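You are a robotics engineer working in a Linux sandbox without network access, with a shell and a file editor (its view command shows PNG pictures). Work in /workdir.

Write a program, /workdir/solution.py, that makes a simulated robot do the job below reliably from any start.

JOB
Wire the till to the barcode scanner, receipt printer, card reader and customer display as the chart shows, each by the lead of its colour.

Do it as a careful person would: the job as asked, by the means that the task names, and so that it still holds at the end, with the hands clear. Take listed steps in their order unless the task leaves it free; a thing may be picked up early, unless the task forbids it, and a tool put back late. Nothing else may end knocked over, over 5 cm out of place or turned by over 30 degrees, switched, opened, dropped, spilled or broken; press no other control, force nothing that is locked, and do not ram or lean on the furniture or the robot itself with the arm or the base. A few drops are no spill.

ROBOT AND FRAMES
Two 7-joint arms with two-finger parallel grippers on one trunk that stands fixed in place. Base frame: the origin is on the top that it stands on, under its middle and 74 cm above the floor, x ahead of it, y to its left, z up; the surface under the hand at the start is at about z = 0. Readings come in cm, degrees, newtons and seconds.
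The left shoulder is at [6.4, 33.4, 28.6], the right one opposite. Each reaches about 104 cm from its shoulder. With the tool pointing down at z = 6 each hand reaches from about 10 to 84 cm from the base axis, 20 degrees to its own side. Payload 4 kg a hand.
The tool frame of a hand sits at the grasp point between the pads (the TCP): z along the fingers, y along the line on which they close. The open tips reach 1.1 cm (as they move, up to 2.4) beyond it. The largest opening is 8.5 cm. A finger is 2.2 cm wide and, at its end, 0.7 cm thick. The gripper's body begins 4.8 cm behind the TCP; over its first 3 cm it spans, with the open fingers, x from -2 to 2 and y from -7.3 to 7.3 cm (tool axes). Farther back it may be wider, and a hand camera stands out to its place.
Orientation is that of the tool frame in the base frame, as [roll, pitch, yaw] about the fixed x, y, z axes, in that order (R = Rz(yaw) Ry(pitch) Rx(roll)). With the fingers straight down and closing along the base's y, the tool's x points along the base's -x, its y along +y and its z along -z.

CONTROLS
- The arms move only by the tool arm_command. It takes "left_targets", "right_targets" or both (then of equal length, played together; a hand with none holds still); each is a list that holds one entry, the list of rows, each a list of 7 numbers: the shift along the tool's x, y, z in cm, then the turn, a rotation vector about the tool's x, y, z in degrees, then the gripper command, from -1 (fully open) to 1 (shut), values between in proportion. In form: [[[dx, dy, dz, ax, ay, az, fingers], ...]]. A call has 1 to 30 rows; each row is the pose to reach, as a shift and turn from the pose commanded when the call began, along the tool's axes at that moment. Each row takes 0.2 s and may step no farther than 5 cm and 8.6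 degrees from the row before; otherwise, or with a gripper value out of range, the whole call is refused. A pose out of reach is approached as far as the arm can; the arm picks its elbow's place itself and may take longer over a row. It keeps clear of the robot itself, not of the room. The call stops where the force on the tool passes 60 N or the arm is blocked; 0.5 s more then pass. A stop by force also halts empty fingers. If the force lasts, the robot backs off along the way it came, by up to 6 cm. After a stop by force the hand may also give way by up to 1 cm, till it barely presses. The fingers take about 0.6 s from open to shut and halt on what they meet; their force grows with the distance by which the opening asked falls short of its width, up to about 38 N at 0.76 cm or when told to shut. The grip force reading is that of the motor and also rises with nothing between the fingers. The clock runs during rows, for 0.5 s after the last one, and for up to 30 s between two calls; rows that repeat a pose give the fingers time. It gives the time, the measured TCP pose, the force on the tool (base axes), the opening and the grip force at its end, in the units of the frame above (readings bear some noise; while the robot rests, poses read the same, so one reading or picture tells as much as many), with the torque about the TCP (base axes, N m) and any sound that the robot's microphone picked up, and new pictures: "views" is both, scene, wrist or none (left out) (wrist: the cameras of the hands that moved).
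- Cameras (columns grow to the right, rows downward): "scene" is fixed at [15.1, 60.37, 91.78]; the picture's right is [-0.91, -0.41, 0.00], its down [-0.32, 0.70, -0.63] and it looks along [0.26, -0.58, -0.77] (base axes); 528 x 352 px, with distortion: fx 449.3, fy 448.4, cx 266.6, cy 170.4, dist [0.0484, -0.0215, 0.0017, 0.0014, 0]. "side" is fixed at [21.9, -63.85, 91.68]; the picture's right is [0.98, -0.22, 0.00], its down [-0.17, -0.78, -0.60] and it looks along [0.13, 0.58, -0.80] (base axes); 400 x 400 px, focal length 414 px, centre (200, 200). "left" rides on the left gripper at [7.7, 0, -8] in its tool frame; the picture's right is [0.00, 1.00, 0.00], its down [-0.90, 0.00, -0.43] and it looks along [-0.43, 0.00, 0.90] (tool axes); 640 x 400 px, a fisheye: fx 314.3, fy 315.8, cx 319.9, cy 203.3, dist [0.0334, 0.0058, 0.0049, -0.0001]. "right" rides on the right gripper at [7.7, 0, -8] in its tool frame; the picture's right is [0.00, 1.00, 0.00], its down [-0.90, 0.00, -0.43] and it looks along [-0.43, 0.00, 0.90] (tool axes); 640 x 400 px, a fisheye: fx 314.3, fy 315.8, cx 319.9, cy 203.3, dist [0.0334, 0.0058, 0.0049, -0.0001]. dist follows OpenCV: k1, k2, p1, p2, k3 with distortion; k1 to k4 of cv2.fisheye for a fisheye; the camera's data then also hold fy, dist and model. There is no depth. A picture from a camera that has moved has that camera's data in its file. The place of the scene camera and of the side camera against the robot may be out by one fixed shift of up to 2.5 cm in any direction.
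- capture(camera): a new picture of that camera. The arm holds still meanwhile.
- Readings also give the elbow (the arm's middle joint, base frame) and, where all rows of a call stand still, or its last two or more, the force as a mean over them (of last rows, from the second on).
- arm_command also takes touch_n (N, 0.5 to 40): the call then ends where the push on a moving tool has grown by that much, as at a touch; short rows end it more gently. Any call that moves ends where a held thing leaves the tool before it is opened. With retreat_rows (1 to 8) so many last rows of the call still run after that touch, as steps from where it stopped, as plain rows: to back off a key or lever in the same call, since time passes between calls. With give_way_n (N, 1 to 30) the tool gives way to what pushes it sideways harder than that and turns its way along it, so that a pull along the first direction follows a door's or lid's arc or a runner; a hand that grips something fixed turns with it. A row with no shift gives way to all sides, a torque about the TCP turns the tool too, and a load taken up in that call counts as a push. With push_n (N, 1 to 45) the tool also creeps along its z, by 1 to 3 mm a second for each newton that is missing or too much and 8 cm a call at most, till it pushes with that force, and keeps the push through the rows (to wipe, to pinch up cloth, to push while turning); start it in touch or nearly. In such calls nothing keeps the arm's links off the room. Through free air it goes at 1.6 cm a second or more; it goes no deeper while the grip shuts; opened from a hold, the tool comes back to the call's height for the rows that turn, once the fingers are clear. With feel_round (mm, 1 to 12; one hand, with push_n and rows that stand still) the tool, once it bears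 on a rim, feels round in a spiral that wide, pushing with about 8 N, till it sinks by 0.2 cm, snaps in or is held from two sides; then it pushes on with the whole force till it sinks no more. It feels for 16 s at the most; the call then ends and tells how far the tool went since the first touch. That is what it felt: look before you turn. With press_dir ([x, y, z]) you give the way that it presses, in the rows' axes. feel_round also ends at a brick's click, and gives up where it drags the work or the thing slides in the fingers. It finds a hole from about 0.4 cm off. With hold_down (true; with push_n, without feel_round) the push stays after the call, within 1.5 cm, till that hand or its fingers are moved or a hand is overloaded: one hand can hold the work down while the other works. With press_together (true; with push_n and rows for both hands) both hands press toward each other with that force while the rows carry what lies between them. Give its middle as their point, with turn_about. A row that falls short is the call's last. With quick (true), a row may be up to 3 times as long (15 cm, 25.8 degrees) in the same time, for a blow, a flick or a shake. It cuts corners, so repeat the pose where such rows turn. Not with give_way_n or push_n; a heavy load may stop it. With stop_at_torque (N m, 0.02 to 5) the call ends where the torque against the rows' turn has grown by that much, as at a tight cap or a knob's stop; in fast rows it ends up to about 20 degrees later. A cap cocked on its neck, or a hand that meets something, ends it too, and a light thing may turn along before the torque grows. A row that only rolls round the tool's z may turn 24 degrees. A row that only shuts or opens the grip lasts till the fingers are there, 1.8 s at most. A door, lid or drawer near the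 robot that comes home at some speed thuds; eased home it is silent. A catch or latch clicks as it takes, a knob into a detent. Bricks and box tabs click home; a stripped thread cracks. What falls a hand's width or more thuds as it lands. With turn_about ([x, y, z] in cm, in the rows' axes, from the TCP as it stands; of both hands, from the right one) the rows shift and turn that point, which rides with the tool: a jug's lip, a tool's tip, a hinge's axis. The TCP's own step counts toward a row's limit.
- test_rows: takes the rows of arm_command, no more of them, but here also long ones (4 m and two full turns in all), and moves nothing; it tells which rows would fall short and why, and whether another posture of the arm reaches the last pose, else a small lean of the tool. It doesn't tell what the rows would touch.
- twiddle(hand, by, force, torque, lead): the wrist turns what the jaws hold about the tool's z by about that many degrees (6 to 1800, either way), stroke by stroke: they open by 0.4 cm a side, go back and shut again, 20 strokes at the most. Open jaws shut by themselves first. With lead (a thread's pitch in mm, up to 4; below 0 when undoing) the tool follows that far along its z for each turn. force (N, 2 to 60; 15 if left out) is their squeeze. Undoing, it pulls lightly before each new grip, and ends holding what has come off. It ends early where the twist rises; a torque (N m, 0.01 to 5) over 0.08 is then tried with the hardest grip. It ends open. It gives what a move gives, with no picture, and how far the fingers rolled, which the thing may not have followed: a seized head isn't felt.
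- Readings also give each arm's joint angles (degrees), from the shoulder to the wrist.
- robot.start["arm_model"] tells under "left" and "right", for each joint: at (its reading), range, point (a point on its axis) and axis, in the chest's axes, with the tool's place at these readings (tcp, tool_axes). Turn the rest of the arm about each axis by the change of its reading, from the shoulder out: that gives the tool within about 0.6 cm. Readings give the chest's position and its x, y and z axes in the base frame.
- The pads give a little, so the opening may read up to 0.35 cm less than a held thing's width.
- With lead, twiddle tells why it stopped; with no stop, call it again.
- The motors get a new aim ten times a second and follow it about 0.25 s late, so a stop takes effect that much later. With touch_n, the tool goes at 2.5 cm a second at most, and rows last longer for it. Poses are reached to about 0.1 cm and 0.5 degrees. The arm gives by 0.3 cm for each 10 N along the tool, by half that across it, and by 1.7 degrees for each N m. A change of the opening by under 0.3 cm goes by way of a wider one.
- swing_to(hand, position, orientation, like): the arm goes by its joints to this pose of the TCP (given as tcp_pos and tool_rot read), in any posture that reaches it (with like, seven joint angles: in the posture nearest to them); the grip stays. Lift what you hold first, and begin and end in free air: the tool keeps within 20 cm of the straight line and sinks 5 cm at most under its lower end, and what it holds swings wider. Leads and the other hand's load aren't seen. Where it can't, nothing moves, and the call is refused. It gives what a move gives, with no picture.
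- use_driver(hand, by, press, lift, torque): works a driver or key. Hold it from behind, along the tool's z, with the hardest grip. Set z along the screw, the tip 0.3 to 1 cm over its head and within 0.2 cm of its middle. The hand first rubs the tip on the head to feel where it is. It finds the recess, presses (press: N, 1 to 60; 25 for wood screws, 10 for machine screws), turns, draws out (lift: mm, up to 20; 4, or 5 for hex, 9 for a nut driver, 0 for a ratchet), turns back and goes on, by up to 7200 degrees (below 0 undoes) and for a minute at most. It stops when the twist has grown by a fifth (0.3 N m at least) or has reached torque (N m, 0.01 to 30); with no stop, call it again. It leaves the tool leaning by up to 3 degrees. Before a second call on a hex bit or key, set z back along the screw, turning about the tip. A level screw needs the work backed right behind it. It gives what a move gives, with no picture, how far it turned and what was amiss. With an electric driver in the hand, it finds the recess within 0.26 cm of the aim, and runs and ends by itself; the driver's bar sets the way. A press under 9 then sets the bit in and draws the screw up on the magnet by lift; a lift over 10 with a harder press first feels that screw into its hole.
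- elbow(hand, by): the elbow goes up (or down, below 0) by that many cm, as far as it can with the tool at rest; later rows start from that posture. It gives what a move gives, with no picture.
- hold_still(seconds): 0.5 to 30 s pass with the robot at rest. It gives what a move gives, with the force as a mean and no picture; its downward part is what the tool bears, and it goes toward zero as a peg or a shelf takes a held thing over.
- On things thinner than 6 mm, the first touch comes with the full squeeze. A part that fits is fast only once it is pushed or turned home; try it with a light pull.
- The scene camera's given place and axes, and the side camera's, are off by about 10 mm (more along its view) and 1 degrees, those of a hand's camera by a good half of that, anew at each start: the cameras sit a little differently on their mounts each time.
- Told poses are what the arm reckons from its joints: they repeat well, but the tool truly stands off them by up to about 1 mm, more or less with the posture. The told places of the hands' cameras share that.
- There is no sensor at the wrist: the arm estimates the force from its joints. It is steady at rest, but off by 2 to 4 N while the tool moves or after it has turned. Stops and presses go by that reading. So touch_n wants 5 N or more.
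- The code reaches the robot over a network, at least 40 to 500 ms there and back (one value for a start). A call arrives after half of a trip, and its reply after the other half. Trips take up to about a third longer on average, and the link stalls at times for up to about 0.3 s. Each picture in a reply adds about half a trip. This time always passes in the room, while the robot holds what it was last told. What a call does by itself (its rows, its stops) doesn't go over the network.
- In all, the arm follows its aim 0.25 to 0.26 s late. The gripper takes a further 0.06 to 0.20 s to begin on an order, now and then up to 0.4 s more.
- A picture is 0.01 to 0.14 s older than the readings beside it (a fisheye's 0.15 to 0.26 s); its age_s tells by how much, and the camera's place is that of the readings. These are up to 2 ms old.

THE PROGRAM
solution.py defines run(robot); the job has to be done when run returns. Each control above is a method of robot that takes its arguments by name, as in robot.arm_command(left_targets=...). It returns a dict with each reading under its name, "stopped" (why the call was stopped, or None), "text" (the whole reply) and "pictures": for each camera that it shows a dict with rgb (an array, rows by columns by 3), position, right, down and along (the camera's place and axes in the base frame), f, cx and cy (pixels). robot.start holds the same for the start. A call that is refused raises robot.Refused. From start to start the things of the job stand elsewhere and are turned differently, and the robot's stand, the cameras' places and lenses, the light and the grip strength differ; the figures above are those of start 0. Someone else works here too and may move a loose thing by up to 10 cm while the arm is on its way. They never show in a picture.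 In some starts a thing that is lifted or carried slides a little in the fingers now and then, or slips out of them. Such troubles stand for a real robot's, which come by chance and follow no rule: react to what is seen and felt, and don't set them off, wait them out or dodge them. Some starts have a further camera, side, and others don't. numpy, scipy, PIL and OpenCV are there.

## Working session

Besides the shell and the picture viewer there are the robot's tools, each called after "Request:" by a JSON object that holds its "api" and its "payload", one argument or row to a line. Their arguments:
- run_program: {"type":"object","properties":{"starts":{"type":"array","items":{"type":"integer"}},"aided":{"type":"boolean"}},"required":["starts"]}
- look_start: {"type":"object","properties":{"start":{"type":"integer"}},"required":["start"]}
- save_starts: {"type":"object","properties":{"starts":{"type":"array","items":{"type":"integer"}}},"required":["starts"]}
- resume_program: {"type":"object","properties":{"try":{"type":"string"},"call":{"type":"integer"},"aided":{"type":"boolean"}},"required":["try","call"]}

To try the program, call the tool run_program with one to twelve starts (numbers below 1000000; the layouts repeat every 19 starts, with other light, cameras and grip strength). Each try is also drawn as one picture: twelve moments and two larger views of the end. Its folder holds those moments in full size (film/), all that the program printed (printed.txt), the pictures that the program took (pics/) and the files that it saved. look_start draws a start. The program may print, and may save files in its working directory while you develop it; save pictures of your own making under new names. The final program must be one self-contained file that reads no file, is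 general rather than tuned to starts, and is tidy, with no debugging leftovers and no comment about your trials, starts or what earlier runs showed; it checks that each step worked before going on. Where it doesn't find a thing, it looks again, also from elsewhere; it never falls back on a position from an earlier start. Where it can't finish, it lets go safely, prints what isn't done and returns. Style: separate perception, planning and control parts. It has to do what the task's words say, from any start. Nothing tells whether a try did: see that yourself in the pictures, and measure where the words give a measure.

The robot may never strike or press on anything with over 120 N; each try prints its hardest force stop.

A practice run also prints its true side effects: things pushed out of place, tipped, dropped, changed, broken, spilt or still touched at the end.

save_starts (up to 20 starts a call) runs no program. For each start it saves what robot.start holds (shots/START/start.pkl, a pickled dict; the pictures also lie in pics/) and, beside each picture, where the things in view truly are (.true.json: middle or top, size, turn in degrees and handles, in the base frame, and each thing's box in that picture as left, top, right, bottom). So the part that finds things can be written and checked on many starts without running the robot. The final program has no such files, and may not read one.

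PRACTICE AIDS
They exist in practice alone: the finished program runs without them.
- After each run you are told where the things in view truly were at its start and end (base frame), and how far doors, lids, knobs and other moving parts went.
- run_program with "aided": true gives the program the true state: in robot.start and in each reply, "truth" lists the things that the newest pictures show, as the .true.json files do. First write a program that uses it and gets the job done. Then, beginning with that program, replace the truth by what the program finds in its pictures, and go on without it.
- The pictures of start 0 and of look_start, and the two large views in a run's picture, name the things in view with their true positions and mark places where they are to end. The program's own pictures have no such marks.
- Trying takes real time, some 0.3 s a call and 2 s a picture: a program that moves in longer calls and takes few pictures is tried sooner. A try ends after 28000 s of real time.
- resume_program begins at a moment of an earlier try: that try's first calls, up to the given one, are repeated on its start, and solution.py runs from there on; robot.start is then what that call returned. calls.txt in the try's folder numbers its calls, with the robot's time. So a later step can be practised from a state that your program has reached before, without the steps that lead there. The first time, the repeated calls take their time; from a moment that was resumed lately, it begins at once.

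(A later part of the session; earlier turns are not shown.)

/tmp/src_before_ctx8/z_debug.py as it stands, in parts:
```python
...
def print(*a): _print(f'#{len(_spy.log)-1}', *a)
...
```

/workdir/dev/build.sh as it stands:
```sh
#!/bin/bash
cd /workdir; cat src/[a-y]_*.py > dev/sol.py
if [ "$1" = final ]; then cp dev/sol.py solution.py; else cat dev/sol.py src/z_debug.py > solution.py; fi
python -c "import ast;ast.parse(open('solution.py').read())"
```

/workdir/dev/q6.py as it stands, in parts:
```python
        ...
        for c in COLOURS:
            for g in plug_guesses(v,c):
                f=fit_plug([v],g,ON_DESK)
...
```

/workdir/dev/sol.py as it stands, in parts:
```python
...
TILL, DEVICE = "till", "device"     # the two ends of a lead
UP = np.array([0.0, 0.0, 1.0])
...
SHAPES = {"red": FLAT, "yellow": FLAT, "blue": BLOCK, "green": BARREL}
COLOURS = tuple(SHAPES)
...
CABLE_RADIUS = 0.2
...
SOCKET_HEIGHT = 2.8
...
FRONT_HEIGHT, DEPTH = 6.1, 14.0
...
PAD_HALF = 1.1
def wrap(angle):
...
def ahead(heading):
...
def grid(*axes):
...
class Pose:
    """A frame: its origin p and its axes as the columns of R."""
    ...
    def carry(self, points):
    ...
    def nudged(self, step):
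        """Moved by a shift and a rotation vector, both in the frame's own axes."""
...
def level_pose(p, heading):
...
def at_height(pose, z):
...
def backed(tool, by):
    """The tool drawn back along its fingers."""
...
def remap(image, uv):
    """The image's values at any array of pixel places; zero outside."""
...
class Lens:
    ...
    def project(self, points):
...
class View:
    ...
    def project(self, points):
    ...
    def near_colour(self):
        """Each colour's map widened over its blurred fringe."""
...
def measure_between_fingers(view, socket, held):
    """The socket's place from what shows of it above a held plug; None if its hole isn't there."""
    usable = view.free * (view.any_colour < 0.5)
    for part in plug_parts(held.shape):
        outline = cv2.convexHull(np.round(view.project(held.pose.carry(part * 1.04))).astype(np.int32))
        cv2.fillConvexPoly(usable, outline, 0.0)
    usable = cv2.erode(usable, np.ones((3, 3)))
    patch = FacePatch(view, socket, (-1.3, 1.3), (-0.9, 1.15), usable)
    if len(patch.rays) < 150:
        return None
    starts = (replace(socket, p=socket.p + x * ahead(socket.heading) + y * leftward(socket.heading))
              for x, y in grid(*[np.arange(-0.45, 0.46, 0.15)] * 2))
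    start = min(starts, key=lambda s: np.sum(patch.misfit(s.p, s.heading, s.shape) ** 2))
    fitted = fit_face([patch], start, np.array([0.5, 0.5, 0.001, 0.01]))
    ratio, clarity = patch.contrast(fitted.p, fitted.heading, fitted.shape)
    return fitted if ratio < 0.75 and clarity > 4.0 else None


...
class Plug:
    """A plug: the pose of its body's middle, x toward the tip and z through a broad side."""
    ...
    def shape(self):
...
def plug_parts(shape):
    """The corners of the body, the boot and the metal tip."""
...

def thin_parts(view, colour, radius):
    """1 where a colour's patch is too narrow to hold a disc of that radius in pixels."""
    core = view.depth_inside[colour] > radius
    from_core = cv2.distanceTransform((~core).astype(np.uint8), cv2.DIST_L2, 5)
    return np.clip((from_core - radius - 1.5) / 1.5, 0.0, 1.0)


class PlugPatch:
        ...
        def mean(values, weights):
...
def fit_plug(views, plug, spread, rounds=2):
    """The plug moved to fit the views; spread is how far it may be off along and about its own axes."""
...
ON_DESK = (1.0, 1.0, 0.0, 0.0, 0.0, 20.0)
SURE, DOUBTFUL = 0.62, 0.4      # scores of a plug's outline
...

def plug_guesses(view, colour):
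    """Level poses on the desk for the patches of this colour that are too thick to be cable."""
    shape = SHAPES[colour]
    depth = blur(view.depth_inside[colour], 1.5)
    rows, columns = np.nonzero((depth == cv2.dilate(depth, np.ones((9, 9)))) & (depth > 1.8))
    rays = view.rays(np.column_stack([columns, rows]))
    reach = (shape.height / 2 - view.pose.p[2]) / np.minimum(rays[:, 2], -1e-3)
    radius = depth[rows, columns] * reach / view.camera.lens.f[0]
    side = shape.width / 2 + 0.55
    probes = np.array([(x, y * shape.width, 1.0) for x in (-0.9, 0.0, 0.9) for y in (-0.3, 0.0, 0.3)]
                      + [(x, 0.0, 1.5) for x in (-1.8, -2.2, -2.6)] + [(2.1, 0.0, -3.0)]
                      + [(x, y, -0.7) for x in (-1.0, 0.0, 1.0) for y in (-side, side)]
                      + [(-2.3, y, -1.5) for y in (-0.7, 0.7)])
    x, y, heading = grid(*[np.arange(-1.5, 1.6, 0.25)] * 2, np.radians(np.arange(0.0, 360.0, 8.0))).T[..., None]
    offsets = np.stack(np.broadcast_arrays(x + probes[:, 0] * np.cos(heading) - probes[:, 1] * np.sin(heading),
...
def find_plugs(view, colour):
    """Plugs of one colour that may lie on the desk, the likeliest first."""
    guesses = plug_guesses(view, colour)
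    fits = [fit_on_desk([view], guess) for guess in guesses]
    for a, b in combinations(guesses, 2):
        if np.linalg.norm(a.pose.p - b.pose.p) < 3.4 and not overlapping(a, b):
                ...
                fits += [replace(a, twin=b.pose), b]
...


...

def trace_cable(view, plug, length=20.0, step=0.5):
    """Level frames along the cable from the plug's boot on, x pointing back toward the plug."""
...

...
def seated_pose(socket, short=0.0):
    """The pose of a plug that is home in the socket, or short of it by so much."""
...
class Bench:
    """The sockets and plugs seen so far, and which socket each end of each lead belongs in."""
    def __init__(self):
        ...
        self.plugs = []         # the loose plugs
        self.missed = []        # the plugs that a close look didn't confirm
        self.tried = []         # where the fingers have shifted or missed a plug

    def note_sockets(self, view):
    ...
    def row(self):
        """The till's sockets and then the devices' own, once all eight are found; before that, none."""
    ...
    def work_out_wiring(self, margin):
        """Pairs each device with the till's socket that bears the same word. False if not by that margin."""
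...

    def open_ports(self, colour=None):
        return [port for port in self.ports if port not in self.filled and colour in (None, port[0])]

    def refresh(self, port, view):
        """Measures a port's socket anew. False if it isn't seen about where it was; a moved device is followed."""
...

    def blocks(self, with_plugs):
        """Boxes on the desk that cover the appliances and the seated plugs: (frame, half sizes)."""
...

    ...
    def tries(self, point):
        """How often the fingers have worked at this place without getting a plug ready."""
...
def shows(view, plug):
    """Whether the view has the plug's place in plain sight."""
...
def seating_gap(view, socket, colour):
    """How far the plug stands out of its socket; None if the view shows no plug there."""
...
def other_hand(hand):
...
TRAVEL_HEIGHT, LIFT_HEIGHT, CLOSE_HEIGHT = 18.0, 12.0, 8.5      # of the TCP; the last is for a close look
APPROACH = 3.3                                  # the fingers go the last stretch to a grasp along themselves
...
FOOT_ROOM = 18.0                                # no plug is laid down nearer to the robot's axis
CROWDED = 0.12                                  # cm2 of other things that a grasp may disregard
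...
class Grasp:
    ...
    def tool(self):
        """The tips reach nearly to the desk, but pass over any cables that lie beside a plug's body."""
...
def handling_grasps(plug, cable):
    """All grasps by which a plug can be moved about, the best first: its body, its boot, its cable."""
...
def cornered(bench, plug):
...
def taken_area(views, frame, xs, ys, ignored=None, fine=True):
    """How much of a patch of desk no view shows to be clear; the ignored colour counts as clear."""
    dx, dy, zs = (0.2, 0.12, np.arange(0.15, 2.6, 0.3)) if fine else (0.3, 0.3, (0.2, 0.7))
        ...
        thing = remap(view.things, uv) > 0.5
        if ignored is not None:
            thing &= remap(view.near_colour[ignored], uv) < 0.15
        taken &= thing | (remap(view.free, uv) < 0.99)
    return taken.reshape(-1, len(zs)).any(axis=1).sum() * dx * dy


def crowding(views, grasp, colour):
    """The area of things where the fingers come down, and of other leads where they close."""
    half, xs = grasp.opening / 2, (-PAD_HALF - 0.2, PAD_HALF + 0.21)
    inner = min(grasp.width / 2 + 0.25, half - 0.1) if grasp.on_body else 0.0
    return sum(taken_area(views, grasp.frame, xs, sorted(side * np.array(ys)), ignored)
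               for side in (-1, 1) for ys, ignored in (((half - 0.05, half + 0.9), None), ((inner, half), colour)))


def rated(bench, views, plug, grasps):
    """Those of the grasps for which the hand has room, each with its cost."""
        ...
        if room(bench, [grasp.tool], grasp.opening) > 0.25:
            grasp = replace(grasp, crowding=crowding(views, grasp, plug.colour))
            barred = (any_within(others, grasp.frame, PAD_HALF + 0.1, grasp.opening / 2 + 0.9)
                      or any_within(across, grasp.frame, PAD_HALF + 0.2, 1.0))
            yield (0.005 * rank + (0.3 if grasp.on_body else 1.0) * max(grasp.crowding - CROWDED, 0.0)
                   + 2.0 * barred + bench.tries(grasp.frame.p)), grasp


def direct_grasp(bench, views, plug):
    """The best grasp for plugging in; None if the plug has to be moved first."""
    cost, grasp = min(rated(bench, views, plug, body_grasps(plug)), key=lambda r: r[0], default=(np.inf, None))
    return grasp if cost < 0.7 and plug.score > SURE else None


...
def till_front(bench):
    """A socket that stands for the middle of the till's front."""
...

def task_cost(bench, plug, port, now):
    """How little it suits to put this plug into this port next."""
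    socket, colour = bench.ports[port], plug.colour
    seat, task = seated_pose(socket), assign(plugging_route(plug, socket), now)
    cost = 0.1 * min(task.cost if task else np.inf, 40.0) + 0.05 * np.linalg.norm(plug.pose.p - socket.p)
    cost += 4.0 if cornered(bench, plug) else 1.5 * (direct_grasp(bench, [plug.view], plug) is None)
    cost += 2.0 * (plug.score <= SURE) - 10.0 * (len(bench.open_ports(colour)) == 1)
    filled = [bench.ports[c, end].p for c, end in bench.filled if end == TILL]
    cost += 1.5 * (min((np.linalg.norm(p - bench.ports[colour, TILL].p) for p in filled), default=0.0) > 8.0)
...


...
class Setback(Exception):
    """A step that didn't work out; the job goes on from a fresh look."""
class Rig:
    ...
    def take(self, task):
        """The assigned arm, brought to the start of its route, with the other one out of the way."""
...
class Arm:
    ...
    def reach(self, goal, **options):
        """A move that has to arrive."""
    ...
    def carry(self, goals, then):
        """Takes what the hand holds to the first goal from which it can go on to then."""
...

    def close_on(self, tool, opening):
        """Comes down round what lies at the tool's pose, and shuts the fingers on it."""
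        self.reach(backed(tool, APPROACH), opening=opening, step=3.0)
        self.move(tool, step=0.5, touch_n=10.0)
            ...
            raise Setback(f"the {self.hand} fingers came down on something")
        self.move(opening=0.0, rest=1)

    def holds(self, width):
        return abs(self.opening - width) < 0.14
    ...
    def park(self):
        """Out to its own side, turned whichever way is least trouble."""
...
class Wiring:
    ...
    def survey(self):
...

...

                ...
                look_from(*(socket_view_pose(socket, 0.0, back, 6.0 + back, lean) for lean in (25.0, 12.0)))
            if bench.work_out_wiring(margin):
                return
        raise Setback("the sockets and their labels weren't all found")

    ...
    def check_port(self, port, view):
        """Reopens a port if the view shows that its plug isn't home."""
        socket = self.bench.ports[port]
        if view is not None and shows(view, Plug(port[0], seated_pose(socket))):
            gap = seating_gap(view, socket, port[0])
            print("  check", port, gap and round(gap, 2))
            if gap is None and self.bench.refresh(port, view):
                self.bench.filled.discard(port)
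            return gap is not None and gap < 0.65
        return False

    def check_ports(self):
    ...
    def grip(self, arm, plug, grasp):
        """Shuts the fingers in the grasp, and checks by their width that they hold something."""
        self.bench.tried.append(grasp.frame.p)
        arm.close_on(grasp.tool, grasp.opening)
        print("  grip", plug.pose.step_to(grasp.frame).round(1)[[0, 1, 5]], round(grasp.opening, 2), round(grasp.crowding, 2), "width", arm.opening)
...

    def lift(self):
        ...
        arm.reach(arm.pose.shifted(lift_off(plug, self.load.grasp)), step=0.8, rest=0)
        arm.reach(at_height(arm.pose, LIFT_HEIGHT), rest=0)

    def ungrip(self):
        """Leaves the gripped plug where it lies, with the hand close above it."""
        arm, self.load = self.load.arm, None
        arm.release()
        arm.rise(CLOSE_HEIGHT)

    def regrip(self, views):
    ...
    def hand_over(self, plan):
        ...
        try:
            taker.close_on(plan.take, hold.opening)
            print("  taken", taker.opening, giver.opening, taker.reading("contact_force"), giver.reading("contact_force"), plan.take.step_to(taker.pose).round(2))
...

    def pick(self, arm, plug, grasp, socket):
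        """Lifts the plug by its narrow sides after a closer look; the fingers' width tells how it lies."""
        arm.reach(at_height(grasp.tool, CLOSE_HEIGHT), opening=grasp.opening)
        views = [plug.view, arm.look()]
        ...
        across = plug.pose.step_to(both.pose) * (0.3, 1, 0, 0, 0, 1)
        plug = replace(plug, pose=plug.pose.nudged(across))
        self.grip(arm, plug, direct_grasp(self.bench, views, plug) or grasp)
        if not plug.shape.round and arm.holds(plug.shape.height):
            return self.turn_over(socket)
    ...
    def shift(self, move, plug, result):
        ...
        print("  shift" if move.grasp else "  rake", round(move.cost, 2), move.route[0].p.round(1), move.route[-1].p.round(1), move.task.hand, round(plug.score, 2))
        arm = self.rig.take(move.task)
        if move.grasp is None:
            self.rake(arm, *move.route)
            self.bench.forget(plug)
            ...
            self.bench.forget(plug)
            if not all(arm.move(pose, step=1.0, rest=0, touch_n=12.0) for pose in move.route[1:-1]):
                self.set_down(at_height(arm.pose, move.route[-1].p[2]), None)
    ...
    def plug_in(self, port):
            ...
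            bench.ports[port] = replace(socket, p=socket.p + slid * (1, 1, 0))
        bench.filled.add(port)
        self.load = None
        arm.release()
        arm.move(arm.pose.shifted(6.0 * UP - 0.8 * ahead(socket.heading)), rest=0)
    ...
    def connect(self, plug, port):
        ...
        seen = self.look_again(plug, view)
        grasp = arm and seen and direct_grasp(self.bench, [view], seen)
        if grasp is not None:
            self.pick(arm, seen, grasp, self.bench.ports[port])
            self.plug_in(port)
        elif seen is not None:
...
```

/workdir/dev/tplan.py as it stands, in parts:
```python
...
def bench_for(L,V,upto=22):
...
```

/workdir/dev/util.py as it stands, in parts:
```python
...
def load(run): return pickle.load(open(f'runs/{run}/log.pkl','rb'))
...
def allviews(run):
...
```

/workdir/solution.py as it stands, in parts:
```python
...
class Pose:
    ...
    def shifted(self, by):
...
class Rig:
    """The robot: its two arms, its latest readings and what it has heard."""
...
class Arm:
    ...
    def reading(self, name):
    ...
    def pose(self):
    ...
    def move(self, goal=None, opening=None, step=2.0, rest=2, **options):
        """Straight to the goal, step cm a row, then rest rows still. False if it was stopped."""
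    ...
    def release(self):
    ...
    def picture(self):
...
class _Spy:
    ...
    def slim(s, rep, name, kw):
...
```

View /tmp/a.png

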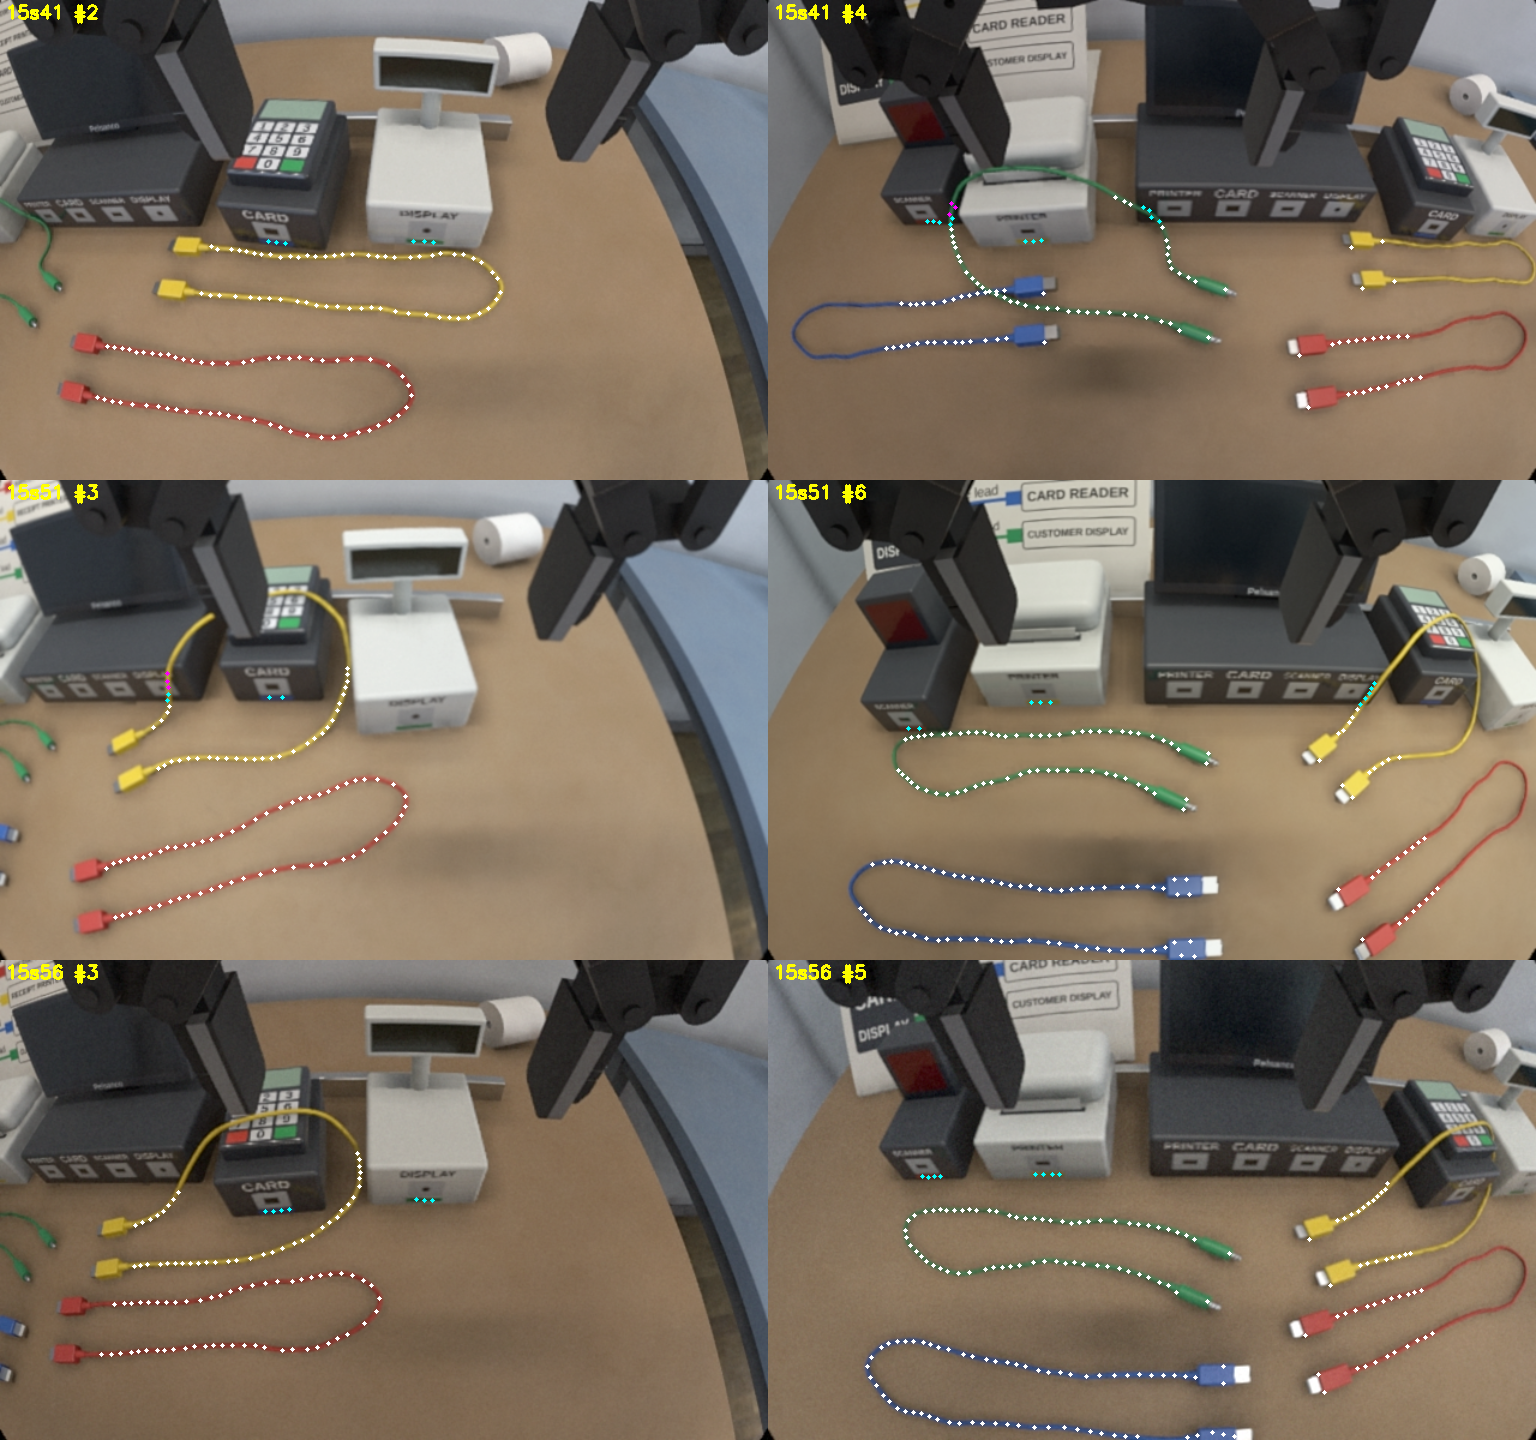

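```bash
cd /workdir; python - <<'E'
import re
def sub(f,a,b,n=1):
    s=open(f).read(); assert s.count(a)==n,(f,a,s.count(a)); open(f,'w').write(s.replace(a,b))
# --- draped leads
sub('src/d_plugs.py','''def trace_cable(''','''def draped_at(view, socket, colour):
    """The place over a socket at which a lead lies on the appliance; None if no lead runs up there from the desk."""
    patches = cv2.connectedComponents((view.near_colour[colour] * view.free > 0.5).astype(np.uint8))[1]
    patches = np.pad(patches, 1)

    def patches_at(xs, ys, z):
        points = level_pose(socket.p * (1, 1, 0), socket.heading).carry(grid(np.arange(*xs, 0.2), np.arange(*ys, 0.2), [z]))
        columns, rows = np.clip(np.round(view.project(points)).astype(int) + 1, 0, np.array(patches.shape[::-1]) - 1).T
        return points, patches[rows, columns]

    top, on_top = patches_at((0.5, 9.0), (-3.0, 3.0), FRONT_HEIGHT + CABLE_RADIUS)
    joined = (on_top > 0) & np.isin(on_top, patches_at((-10.0, -2.0), (-10.0, 10.0), CABLE_RADIUS)[1])
    return top[joined].mean(axis=0) if joined.sum() > 15 else None


def trace_cable(''')
sub('src/e_bench.py','''        self.missed = [] ''','''        self.drapes = {}        # colour -> a place where that lead lies over an appliance
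        self.missed = [] ''')
sub('src/e_bench.py','''    def open_ports(''','''    def note_drapes(self):
        for socket, colour in product(self.ports.values(), COLOURS):
            for view in socket.views:
                place = draped_at(view, socket, colour)
                if place is not None:
                    self.drapes[colour] = place

    def open_ports(''')
E
dev/build.sh; cat > dev/tdrape.py <<'E'
from util import *
import sol
sol.print=lambda *a:None
for run in sys.argv[1:]:
    L,V=allviews(run); b=Bench()
    for i,v in V.items():
        if i>0 and not b.ports: b.note_sockets(v); b.row() and b.work_out_wiring(0.4)
    t=time.time(); b.note_drapes(); t=time.time()-t
    print(run,'layout',int(run.split('s')[1])%19,{c:p.round() for c,p in b.drapes.items()},[(port,c[0]) for port,s in b.ports.items() for c in COLOURS for v in s.views if draped_at(v,s,c) is not None],round(t,1),flush=True)
E
(python dev/tdrape.py 15s41 15s51 15s56 15s43 15s45 15s52 15s70 15s75 15s46 15s47 15s48 15s49 > /tmp/o1 2>&1 &  python dev/tdrape.py 12s31 12s32 12s33 12s34 12s35 12s36 12s37 12s38 12s39 12s40 12s42 12s44 > /tmp/o2 2>&1; wait); cat /tmp/o1 /tmp/o2
```

```text
15s41 layout 3 {'green': array([45., 33.,  6.])} [(('yellow', 'device'), 'g')] 0.1
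15s51 layout 13 {'yellow': array([45., -1.,  6.])} [(('green', 'till'), 'y')] 0.1
15s56 layout 18 {'yellow': array([ 46., -11.,   6.])} [(('blue', 'device'), 'y')] 0.1
15s43 layout 5 {} [] 0.1
15s45 layout 7 {} [] 0.1
15s52 layout 14 {} [] 0.1
15s70 layout 13 {'yellow': array([45., -1.,  6.])} [(('blue', 'device'), 'y'), (('green', 'till'), 'y')] 0.1
15s75 layout 18 {'yellow': array([ 46., -11.,   6.])} [(('blue', 'device'), 'y')] 0.1
15s46 layout 8 {} [] 0.1
15s47 layout 9 {} [] 0.1
15s48 layout 10 {} [] 0.1
15s49 layout 11 {} [] 0.1
12s31 layout 12 {} [] 0.1
12s32 layout 13 {'yellow': array([45., -1.,  6.])} [(('green', 'till'), 'y')] 0.1
12s33 layout 14 {} [] 0.1
12s34 layout 15 {} [] 0.1
12s35 layout 16 {} [] 0.1
12s36 layout 17 {} [] 0.1
12s37 layout 18 {'yellow': array([ 47., -13.,   6.])} [(('blue', 'device'), 'y')] 0.1
12s38 layout 0 {} [] 0.1
12s39 layout 1 {} [] 0.1
12s40 layout 2 {} [] 0.1
12s42 layout 4 {} [] 0.1
12s44 layout 6 {} [] 0.1
```

```bash
cd /workdir; python - <<'E'
import pickle,glob,collections
for f in sorted(glob.glob('runs/01[25]*/slim.pkl')):
    L=pickle.load(open(f,'rb')); print(f[5:16],dict(collections.Counter(str(r.get('heard')) for r in L if r.get('heard'))),end='; ')
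E
cat > /tmp/exp.py <<'E'

def _run(robot):
    rig = Rig(robot)
    arm = min(rig.arms.values(), key=lambda a: a.pose.p[2]); arm.asked_opening = 0.0
    def show(tag): print(tag, arm.pose.p, arm.reading("contact_force"), rig.sounds[-1], [(t["centre"], t["tilt"]) for t in rig.reply.get("truth") or [] if t["name"] == "green plug" and t["centre"][2] > 1.5])
    p0 = arm.pose
    for k in range(1, 16):
        arm.move(p0.shifted(np.array([-0.1 * k, 0, 0])), rest=2); show(k)
        if "pop" in rig.sounds[-1]: break
    arm.release(); show("released")
    arm.move(arm.pose.shifted(np.array([-0.8, 0, 6.0])), rest=0)
    arm.move(arm.pose.shifted(np.array([-5, 0, 11.0])), step=4.0, rest=10); arm.picture(); show("clear")
E
dev/build.sh; cat /tmp/exp.py >> solution.py
```

```text
012_start31 {'snap': 8}; 012_start32 {'snap': 8, 'pop, thud': 1, 'thud': 1}; 012_start33 {'snap': 8}; 012_start34 {'snap': 8}; 012_start35 {'snap': 8}; 012_start36 {'snap': 8}; 012_start37 {'snap': 1}; 012_start38 {'snap': 8}; 012_start39 {'snap': 8}; 012_start40 {'snap': 8}; 012_start42 {'snap': 8}; 012_start44 {'snap': 8}; 015_start41 {'snap': 8}; 015_start43 {'snap': 9, 'pop': 1}; 015_start45 {'snap': 9, 'pop': 1}; 015_start46 {'snap': 8, 'thud': 1}; 015_start47 {'snap': 8}; 015_start48 {'snap': 8}; 015_start49 {'snap': 5, 'pop': 1}; 015_start51 {'snap': 8}; 015_start52 {'snap': 8}; 015_start56 {'snap': 8}; 015_start70 {'snap': 8}; 015_start75 {'snap': 8}; 
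```

Request:
{"api": "resume_program", "payload": {
  "try": "015_start45",
  "call": 54,
  "aided": true
}}

```text
start 45: the program ran to its end; ended at 152 s after 11 calls; force stops 0; side effects: none; picture: runs/019_start45/film.png
truly, at the start (base frame, cm): red lead middle [28.4, -7.4, 0.3]; red plug middle [22.2, 8.2, 0.6], turned 30.0 degrees; red plug middle [18.0, 5.8, 0.6], turned 30.0 degrees; yellow lead middle [33.8, -13.2, 0.4]; yellow plug middle [32.8, 3.5, 0.6], turned 12.0 degrees; yellow plug middle [28.5, 2.5, 0.6], turned 23.0 degrees; blue lead middle [22.2, 35.2, 0.5]; blue plug middle [24.6, 18.3, 0.7], turned -180.0 degrees; blue plug middle [19.8, 18.4, 0.7], turned -180.0 degrees; green lead middle [24.7, 27.0, 0.3]; green plug middle [34.4, 13.4, 0.6], turned -160.0 degrees; green plug middle [30.2, 10.9, 0.6], turned -152.0 degrees; barcode scanner middle [49.5, 46.0, 6.6], turned -90.0 degrees; card reader middle [46.7, -10.1, 4.0], turned -89.0 degrees; wiring chart middle [70.5, 43.0, 13.3], turned -87.0 degrees; receipt printer middle [47.6, 31.4, 4.7], turned -88.0 degrees
truly, at the end (base frame, cm): red lead middle [28.4, -7.4, 0.3]; red plug middle [22.2, 8.2, 0.6], turned 30.0 degrees; red plug middle [18.0, 5.8, 0.6], turned 30.0 degrees; yellow lead middle [33.8, -13.2, 0.4]; yellow plug middle [32.8, 3.5, 0.6], turned 12.0 degrees; yellow plug middle [28.5, 2.5, 0.6], turned 23.0 degrees; blue lead middle [22.3, 35.0, 0.4]; blue plug middle [23.9, 18.0, 0.7], turned 179.0 degrees; blue plug middle [19.9, 18.3, 0.7], turned 177.0 degrees; green lead middle [28.3, 19.7, 0.3]; green plug middle [39.8, 1.6, 0.6], turned -133.0 degrees; green plug middle [30.6, 10.6, 0.6], turned -151.0 degrees;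 barcode scanner middle [49.5, 46.0, 6.6], turned -90.0 degrees; receipt printer middle [47.6, 31.4, 4.7], turned -88.0 degrees; card reader middle [46.7, -10.1, 4.0], turned -89.0 degrees; till middle [49.5, 10.0, 9.7], turned -90.0 degrees
#1 1 [41.32  1.31  4.64] [-19.8, -2.4, 6.4]  [([41.6, 1.3, 2.8], 90)]
#2 2 [41.32  1.31  4.64] [-16.6, -2.3, 5.4]  [([41.6, 1.3, 2.8], 90)]
#3 3 [41.31  1.31  4.63] [-11.5, 0.0, 2.7]  [([41.6, 1.3, 2.8], 90)]
#4 4 [41.31  1.32  4.62] [-6.0, -0.4, 0.8]  [([41.6, 1.3, 2.8], 91)]
#5 5 [41.3   1.29  4.62] [2.0, 0.4, -1.5]  [([41.6, 1.3, 2.8], 91)]
#6 6 [41.08  1.35  4.61] [7.8, 1.6, -4.0]  [([41.4, 1.3, 2.8], 91)]
      #7 arm_command pop None
#7 7 [40.04  1.33  4.6 ] [0.1, 1.5, 0.0] pop [([40.3, 1.3, 2.8], 89)]
#8 released [40.04  1.32  4.68] [0.7, 1.7, -0.5]  []
#11 clear [34.22  1.31 21.64] [0.5, 0.7, 0.0]  []
wall 29 cpu 0 sim 151.8 calls 12 pics 1
```

```bash
cd /workdir; python - <<'E'
def sub(f,a,b,n=1):
    s=open(f).read(); assert s.count(a)==n,(f,a,s.count(a)); open(f,'w').write(s.replace(a,b))
# drapes
sub('src/e_bench.py','''        for socket, colour in product(self.ports.values(), COLOURS):
            for view in socket.views:
                place = draped_at(view, socket, colour)
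                if place is not None:
                    self.drapes[colour] = place
''','''        views = {view for socket in self.ports.values() for view in socket.views}
        for colour in COLOURS:
            places = [place for view, socket in product(views, self.ports.values())
                      for place in draped_on(view, socket, colour)]
            if len(places) > 15:
                self.drapes[colour] = np.median(places, axis=0)
''')
s=open('src/d_plugs.py').read(); a=s.index('def draped_at('); b=s.index('def trace_cable(')
s=s[:a]+'''def draped_on(view, socket, colour):
    """The points on top of a socket's appliance that are covered by a lead which runs up there from the desk."""
    patches = cv2.connectedComponents((view.near_colour[colour] * view.free > 0.5).astype(np.uint8))[1]

    def patches_at(xs, ys, z):
        points = grid(np.arange(*xs, 0.2), np.arange(*ys, 0.2), [z + CABLE_RADIUS])
        points = level_pose(socket.p * (1, 1, 0), socket.heading).carry(points)
        return points, ndimage.map_coordinates(patches, view.project(points).T[::-1], order=0)

    top, on_top = patches_at((0.5, 9.0), (-3.0, 3.0), FRONT_HEIGHT)
    return top[(on_top > 0) & np.isin(on_top, patches_at((-10.0, -2.0), (-10.0, 10.0), 0.0)[1])]


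'''+s[b:]
open('src/d_plugs.py','w').write(s)
sub('src/i_job.py','''            if bench.work_out_wiring(margin):
                return
''','''            if bench.work_out_wiring(margin):
                return bench.note_drapes()
''')
sub('src/i_job.py','''        arm.reach(at_height(arm.pose, LIFT_HEIGHT), rest=0)

''','''        arm.reach(at_height(arm.pose, LIFT_HEIGHT), rest=0)
        if plug.colour in self.bench.drapes:
            self.rig.arms[other_hand(arm.hand)].park()
            print("  undrape", self.bench.drapes)
            for pose in undraping_route(self.bench, arm.pose, self.bench.drapes.pop(plug.colour)):
                arm.move(pose, rest=0)

''')
sub('src/g_grasps.py','''def task_cost(''','''def undraping_route(bench, tool, place):
    """The way by which a held plug lifts its lead off the appliance at that place, and draws it clear."""
    inward = ahead(till_front(bench).heading)
    spots = [place * (1, 1, 0) - back * inward for back in (12.0, 20.0)]
    return [Pose(spot * max(1.0, (FOOT_ROOM + 6.0) / np.linalg.norm(spot)) + 38.0 * UP, tool.R) for spot in spots]


def awkwardness(bench, plug):
    """How much trouble it looks to be to take the plug as it lies."""
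    if cornered(bench, plug):
        return 4.0
    if direct_grasp(bench, [plug.view], plug) is not None:
        return 0.0
    grasps = handling_grasps(plug, trace_cable(plug.view, plug, length=6.0))
    return 1.5 + 1.5 * min([cost for cost, _ in rated(bench, [plug.view], plug, grasps)] + [2.0])


def task_cost(''')
sub('src/g_grasps.py','''    """How little it suits to put this plug into this port next."""''','''    """How little it suits to put this plug into this port next.

    Half-done and draped leads come first, and the till before a device, which a pull on its lead would drag.
    """''')
sub('src/g_grasps.py','''    cost += 4.0 if cornered(bench, plug) else 1.5 * (direct_grasp(bench, [plug.view], plug) is None)
    cost += 2.0 * (plug.score <= SURE) - 10.0 * (len(bench.open_ports(colour)) == 1)
''','''    cost += awkwardness(bench, plug) + 2.0 * (plug.score <= SURE) + 2.0 * (port[1] == DEVICE)
    cost -= 12.0 * (len(bench.open_ports(colour)) == 1) + 8.0 * (colour in bench.drapes)
''')
# crowding by a plug's own cable
sub('src/d_plugs.py','''def thin_parts(''','''def silhouette(view, plug, scale):
    """1 where the view shows the plug, taken to be so much larger."""
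    mask = np.zeros_like(view.free)
    for part in plug_parts(plug.shape):
        outline = cv2.convexHull(np.round(view.project(plug.pose.carry(part * scale))).astype(np.int32))
        cv2.fillConvexPoly(mask, outline, 1.0)
    return mask


def thin_parts(''')
sub('src/c_sockets.py','''    usable = view.free * (view.any_colour < 0.5)
    for part in plug_parts(held.shape):
        outline = cv2.convexHull(np.round(view.project(held.pose.carry(part * 1.04))).astype(np.int32))
        cv2.fillConvexPoly(usable, outline, 0.0)
    usable = cv2.erode(usable, np.ones((3, 3)))
''','''    usable = cv2.erode(view.free * (view.any_colour < 0.5) * (1.0 - silhouette(view, held, 1.04)), np.ones((3, 3)))
''')
sub('src/g_grasps.py','''    """How much of a patch of desk no view shows to be clear; the ignored colour counts as clear."""''','''    """How much of a patch of desk no view shows to be clear; the ignored plug or colour counts as clear."""''')
sub('src/g_grasps.py','''        if ignored is not None:
            thing &= remap(view.near_colour[ignored], uv) < 0.15
''','''        if ignored is not None:
            mask = view.near_colour[ignored] if ignored in COLOURS else silhouette(view, ignored, 1.25)
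            thing &= remap(mask, uv) < 0.15
''')
sub('src/g_grasps.py','''def crowding(views, grasp, colour):
    """The area of things where the fingers come down, and of other leads where they close."""
    half, xs = grasp.opening / 2, (-PAD_HALF - 0.2, PAD_HALF + 0.21)
    inner = min(grasp.width / 2 + 0.25, half - 0.1) if grasp.on_body else 0.0
''','''def crowding(views, grasp, plug):
    """The area of things where the fingers come down, and of what they aren't meant to hold where they close."""
    half, xs = grasp.opening / 2, (-PAD_HALF - 0.2, PAD_HALF + 0.21)
    inner, own = (min(grasp.width / 2 + 0.25, half - 0.1), plug) if grasp.on_body else (0.0, plug.colour)
''')
sub('src/g_grasps.py','((inner, half), colour)))','((inner, half), own)))')
sub('src/g_grasps.py','crowding(views, grasp, plug.colour))','crowding(views, grasp, plug))')
sub('src/g_grasps.py','''            yield (0.005 * rank + (0.3 if grasp.on_body else 1.0) * max(grasp.crowding - CROWDED, 0.0)
                   + 2.0 * barred + bench.tries(grasp.frame.p)), grasp
''','''            yield 0.005 * rank + max(grasp.crowding - CROWDED, 0.0) + 2.0 * barred + bench.tries(grasp.frame.p), grasp
''')
sub('src/g_grasps.py','''def direct_grasp(bench, views, plug):
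    """The best grasp for plugging in; None if the plug has to be moved first."""
''','''def direct_grasp(bench, views, plug, slack=0.0):
    """The best grasp for plugging in; None if the plug had better be moved first, which counts less each time."""
''')
sub('src/g_grasps.py','''    return grasp if cost < 0.7 and plug.score > SURE else None''','''    return grasp if cost < 0.3 + 0.2 * bench.shifts[plug.colour] + slack and plug.score > SURE else None''')
sub('src/e_bench.py','''        self.tried = [] ''','''        self.shifts = Counter()  # colour -> how often that lead was shifted since it was last plugged in
        self.tried = [] ''')
sub('src/i_job.py','''        arm = self.rig.take(move.task)
        if move.grasp is None:''','''        arm = self.rig.take(move.task)
        self.bench.shifts[plug.colour] += 1
        if move.grasp is None:''')
sub('src/i_job.py','''        bench.filled.add(port)
''','''        bench.filled.add(port)
        bench.shifts[port[0]] = 0
''')
sub('src/i_job.py','''touch_n=12.0) for pose in move.route''','''touch_n=9.0) for pose in move.route''')
sub('src/i_job.py','''    def pick(self, arm, plug, grasp, socket):
        """Lifts the plug by its narrow sides after a closer look; the fingers' width tells how it lies."""
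        arm.reach''','''    def look_closer(self, arm, plug, grasp):
        """From just above the grasp: the plug's place made surer, and the views that show it."""
        arm.reach''')
sub('src/i_job.py','''        plug = replace(plug, pose=plug.pose.nudged(across))
        self.grip(arm, plug, direct_grasp(self.bench, views, plug) or grasp)
''','''        return replace(plug, pose=plug.pose.nudged(across)), views

    def pick(self, arm, plug, grasp, views, socket):
        """Lifts the plug by its narrow sides; the fingers' width tells how it lies."""
        self.grip(arm, plug, grasp)
''')
sub('src/i_job.py','''        grasp = arm and seen and direct_grasp(self.bench, [view], seen)
        if grasp is not None:
            self.pick(arm, seen, grasp, self.bench.ports[port])
''','''        grasp = arm and seen and direct_grasp(self.bench, [view], seen, slack=0.6)
        if grasp is not None:
            seen, views = self.look_closer(arm, seen, grasp)
            grasp = direct_grasp(self.bench, views, seen)
        if grasp is not None:
            self.pick(arm, seen, grasp, views, self.bench.ports[port])
''')
# two-step shut
sub('src/h_arms.py','''    def close_on(self, tool, opening):
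        """Comes down round what lies at the tool's pose, and shuts the fingers on it."""
        self.reach(backed(tool, APPROACH), opening=opening, step=3.0)''','''    def close_on(self, tool, grasp):
        """Comes down round what lies at the tool's pose, and shuts the fingers on it, on a plug gently at first."""
        self.reach(backed(tool, APPROACH), opening=grasp.opening, step=3.0)''')
sub('src/h_arms.py','''        self.move(opening=0.0, rest=1)

''','''        for opening in [grasp.width - 0.3] * grasp.on_body + [0.0]:
            if not self.move(opening=opening, rest=1):
                self.release()
                raise Setback(f"the {self.hand} fingers were stopped as they shut")

''')
sub('src/i_job.py','arm.close_on(grasp.tool, grasp.opening)','arm.close_on(grasp.tool, grasp)')
sub('src/i_job.py','taker.close_on(plan.take, hold.opening)','taker.close_on(plan.take, hold)')
# moved devices
sub('src/d_plugs.py','''def plug_guesses(view, colour):
    """Level poses on the desk for the patches of this colour that are too thick to be cable."""''','''def plug_guesses(view, colour, z):
    """Level poses at that height for the patches of this colour that are too thick to be cable."""''')
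sub('src/d_plugs.py','reach = (shape.height / 2 - view.pose.p[2])','reach = (z - view.pose.p[2])')
sub('src/d_plugs.py','guesses = plug_guesses(view, colour)','guesses = plug_guesses(view, colour, SHAPES[colour].height / 2)')
sub('src/e_bench.py','''    def blocks(self''','''    def follow_plug(self, port, view):
        """Follows a device that was moved with its plug in it; a view from elsewhere has to bear that out."""
        socket = self.ports[port]
        fits = [fit_plug([view], guess, ON_DESK) for guess in plug_guesses(view, port[0], SOCKET_HEIGHT)
                if np.linalg.norm(guess.pose.p - socket.p) < 7.0 and abs(wrap(guess.pose.heading - socket.heading)) < 40.0]
        plug = max(fits, key=lambda fit: fit.score, default=None)
        if plug is not None and plug.score > DOUBTFUL:
            self.ports[port] = replace(socket, p=plug.pose.carry((plug.shape.length / 2, 0, 0)), heading=plug.pose.heading)

    def blocks(self''')
sub('src/i_job.py','''        """Reopens a port if the view shows that its plug isn't home."""
        socket = self.bench.ports[port]
        if view is not None and shows(view, Plug(port[0], seated_pose(socket))):
            gap = seating_gap(view, socket, port[0])
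            print("  check", port, gap and round(gap, 2))
            if gap is None and self.bench.refresh(port, view):
                self.bench.filled.discard(port)
            return gap is not None and gap < 0.65
        return False
''','''        """Whether the view shows the port's plug to be home; reopens the port if it shows the socket empty."""
        socket = self.bench.ports[port]
        if view is None or not shows(view, Plug(port[0], seated_pose(socket))):
            return False
        gap = seating_gap(view, socket, port[0])
        print("  check", port, gap and round(gap, 2))
        if gap is not None and gap < 0.65:
            return True
        if gap is None and self.bench.refresh(port, view):
            self.bench.filled.discard(port)
        elif port[1] == DEVICE:
            self.bench.follow_plug(port, view)
        return False
''')
E
dev/build.sh; sed -i 's/plug_guesses(v,c)/plug_guesses(v,c,SHAPES[c].height\/2)/' dev/*.py
sed -i "s/,\[(port,c\[0\]).*is not None\],round/,{c:sum(len(draped_on(v,s,c)) for s in b.ports.values() for v in {v for s in b.ports.values() for v in s.views}) for c in COLOURS},round/" dev/tdrape.py
cat > dev/tfollow.py <<'E'
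from util import *
from tplan import bench_for
import sol
for run,port,ids in (('15s41',('yellow',DEVICE),(294,296,300)),('15s52',('green',DEVICE),(433,435,437))):
    L,V=allviews(run); b=bench_for(L,V,50)
    for i in ids:
        g=seating_gap(V[i],b.ports[port],port[0]); print(run,i,g)
        if g is None or g>0.65: b.follow_plug(port,V[i]); print('  ->',b.ports[port].p.round(2),b.ports[port].heading)
E
(python dev/tdrape.py 15s41 15s51 15s56 15s43 15s45 15s52 15s70 15s75 15s46 15s47 15s48 15s49 > /tmp/o1 2>&1 &  (python dev/tfollow.py; python dev/tdrape.py 12s31 12s33 12s34 12s35 12s36 12s38 12s39 12s40 12s42 12s44) > /tmp/o2 2>&1; wait); cat /tmp/o1 /tmp/o2
```

```text
15s41 layout 3 {'green': array([45., 33.,  6.])} {'red': 0, 'yellow': 0, 'blue': 0, 'green': 144} 0.1
15s51 layout 13 {'yellow': array([45., -1.,  6.])} {'red': 0, 'yellow': 73, 'blue': 0, 'green': 0} 0.1
15s56 layout 18 {'yellow': array([ 46., -11.,   6.])} {'red': 0, 'yellow': 127, 'blue': 0, 'green': 0} 0.1
15s43 layout 5 {} {'red': 0, 'yellow': 0, 'blue': 0, 'green': 0} 0.1
15s45 layout 7 {} {'red': 0, 'yellow': 0, 'blue': 0, 'green': 0} 0.1
15s52 layout 14 {} {'red': 0, 'yellow': 0, 'blue': 0, 'green': 0} 0.2
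15s70 layout 13 {'yellow': array([46., -2.,  6.])} {'red': 0, 'yellow': 118, 'blue': 0, 'green': 0} 0.1
15s75 layout 18 {'yellow': array([ 47., -11.,   6.])} {'red': 0, 'yellow': 140, 'blue': 0, 'green': 0} 0.1
15s46 layout 8 {} {'red': 0, 'yellow': 0, 'blue': 0, 'green': 0} 0.1
15s47 layout 9 {} {'red': 0, 'yellow': 0, 'blue': 0, 'green': 0} 0.1
15s48 layout 10 {} {'red': 0, 'yellow': 0, 'blue': 0, 'green': 0} 0.1
15s49 layout 11 {} {'red': 0, 'yellow': 0, 'blue': 0, 'green': 0} 0.1
wiring [3.65, 2.25]
15s41 294 None
  -> [39.31 27.68  2.8 ] 27.477228372856377
15s41 296 -0.05396928591002076
15s41 300 -0.06619492513934604
wiring [3.74, 2.23]
15s52 433 None
  -> [ 20.51 -11.62   2.8 ] -50.36629023491976
15s52 435 0.000191868132082626
15s52 437 0.0029330427701238474
12s31 layout 12 {} {'red': 0, 'yellow': 0, 'blue': 0, 'green': 0} 0.1
12s33 layout 14 {} {'red': 0, 'yellow': 0, 'blue': 0, 'green': 0} 0.2
12s34 layout 15 {} {'red': 0, 'yellow': 0, 'blue': 0, 'green': 0} 0.1
12s35 layout 16 {} {'red': 0, 'yellow': 0, 'blue': 0, 'green': 0} 0.1
12s36 layout 17 {} {'red': 0, 'yellow': 0, 'blue': 0, 'green': 0} 0.1
12s38 layout 0 {} {'red': 0, 'yellow': 0, 'blue': 0, 'green': 0} 0.1
12s39 layout 1 {} {'red': 0, 'yellow': 0, 'blue': 0, 'green': 0} 0.1
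12s40 layout 2 {} {'red': 0, 'yellow': 0, 'blue': 0, 'green': 0} 0.1
12s42 layout 4 {} {'red': 0, 'yellow': 0, 'blue': 0, 'green': 0} 0.1
12s44 layout 6 {} {'red': 0, 'yellow': 0, 'blue': 0, 'green': 0} 0.1
```

```bash
cd /workdir; python - <<'E'
def sub(f,a,b,n=1):
    s=open(f).read(); assert s.count(a)==n,(f,a,s.count(a)); open(f,'w').write(s.replace(a,b))
sub('src/i_job.py','''        if gap is None and self.bench.refresh(port, view):
            self.bench.filled.discard(port)
''','''        self.bench.refresh(port, view)
        if self.bench.ports[port] is not socket:
            self.bench.filled.discard(port)
''')
E
dev/build.sh; cat > dev/brief.py <<'E'
import glob,sys,re,collections
for f in sorted(sum([glob.glob(f'runs/{a}*/printed.txt') for a in sys.argv[1:]],[])):
    T=open(f).read().splitlines(); n=lambda k:sum(k in l for l in T)
    print(f[5:-12],'L',int(f.split('start')[1].split('/')[0])%19,'shift',n('  shift'),'rake',n('  rake'),'stale',n('stale'),'hand',n('  taken'),'search',n(' search '),'feel',n('feel_round'),'pop',n(' pop'),'thud',n('thud'),'|',T[-2][:70],'|',T[-1])
    for l in T:
        if 'SETBACK' in l or 'Error' in l or 'undrape' in l: print('     ',l[:130])
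E
```

```text
(no output)
```

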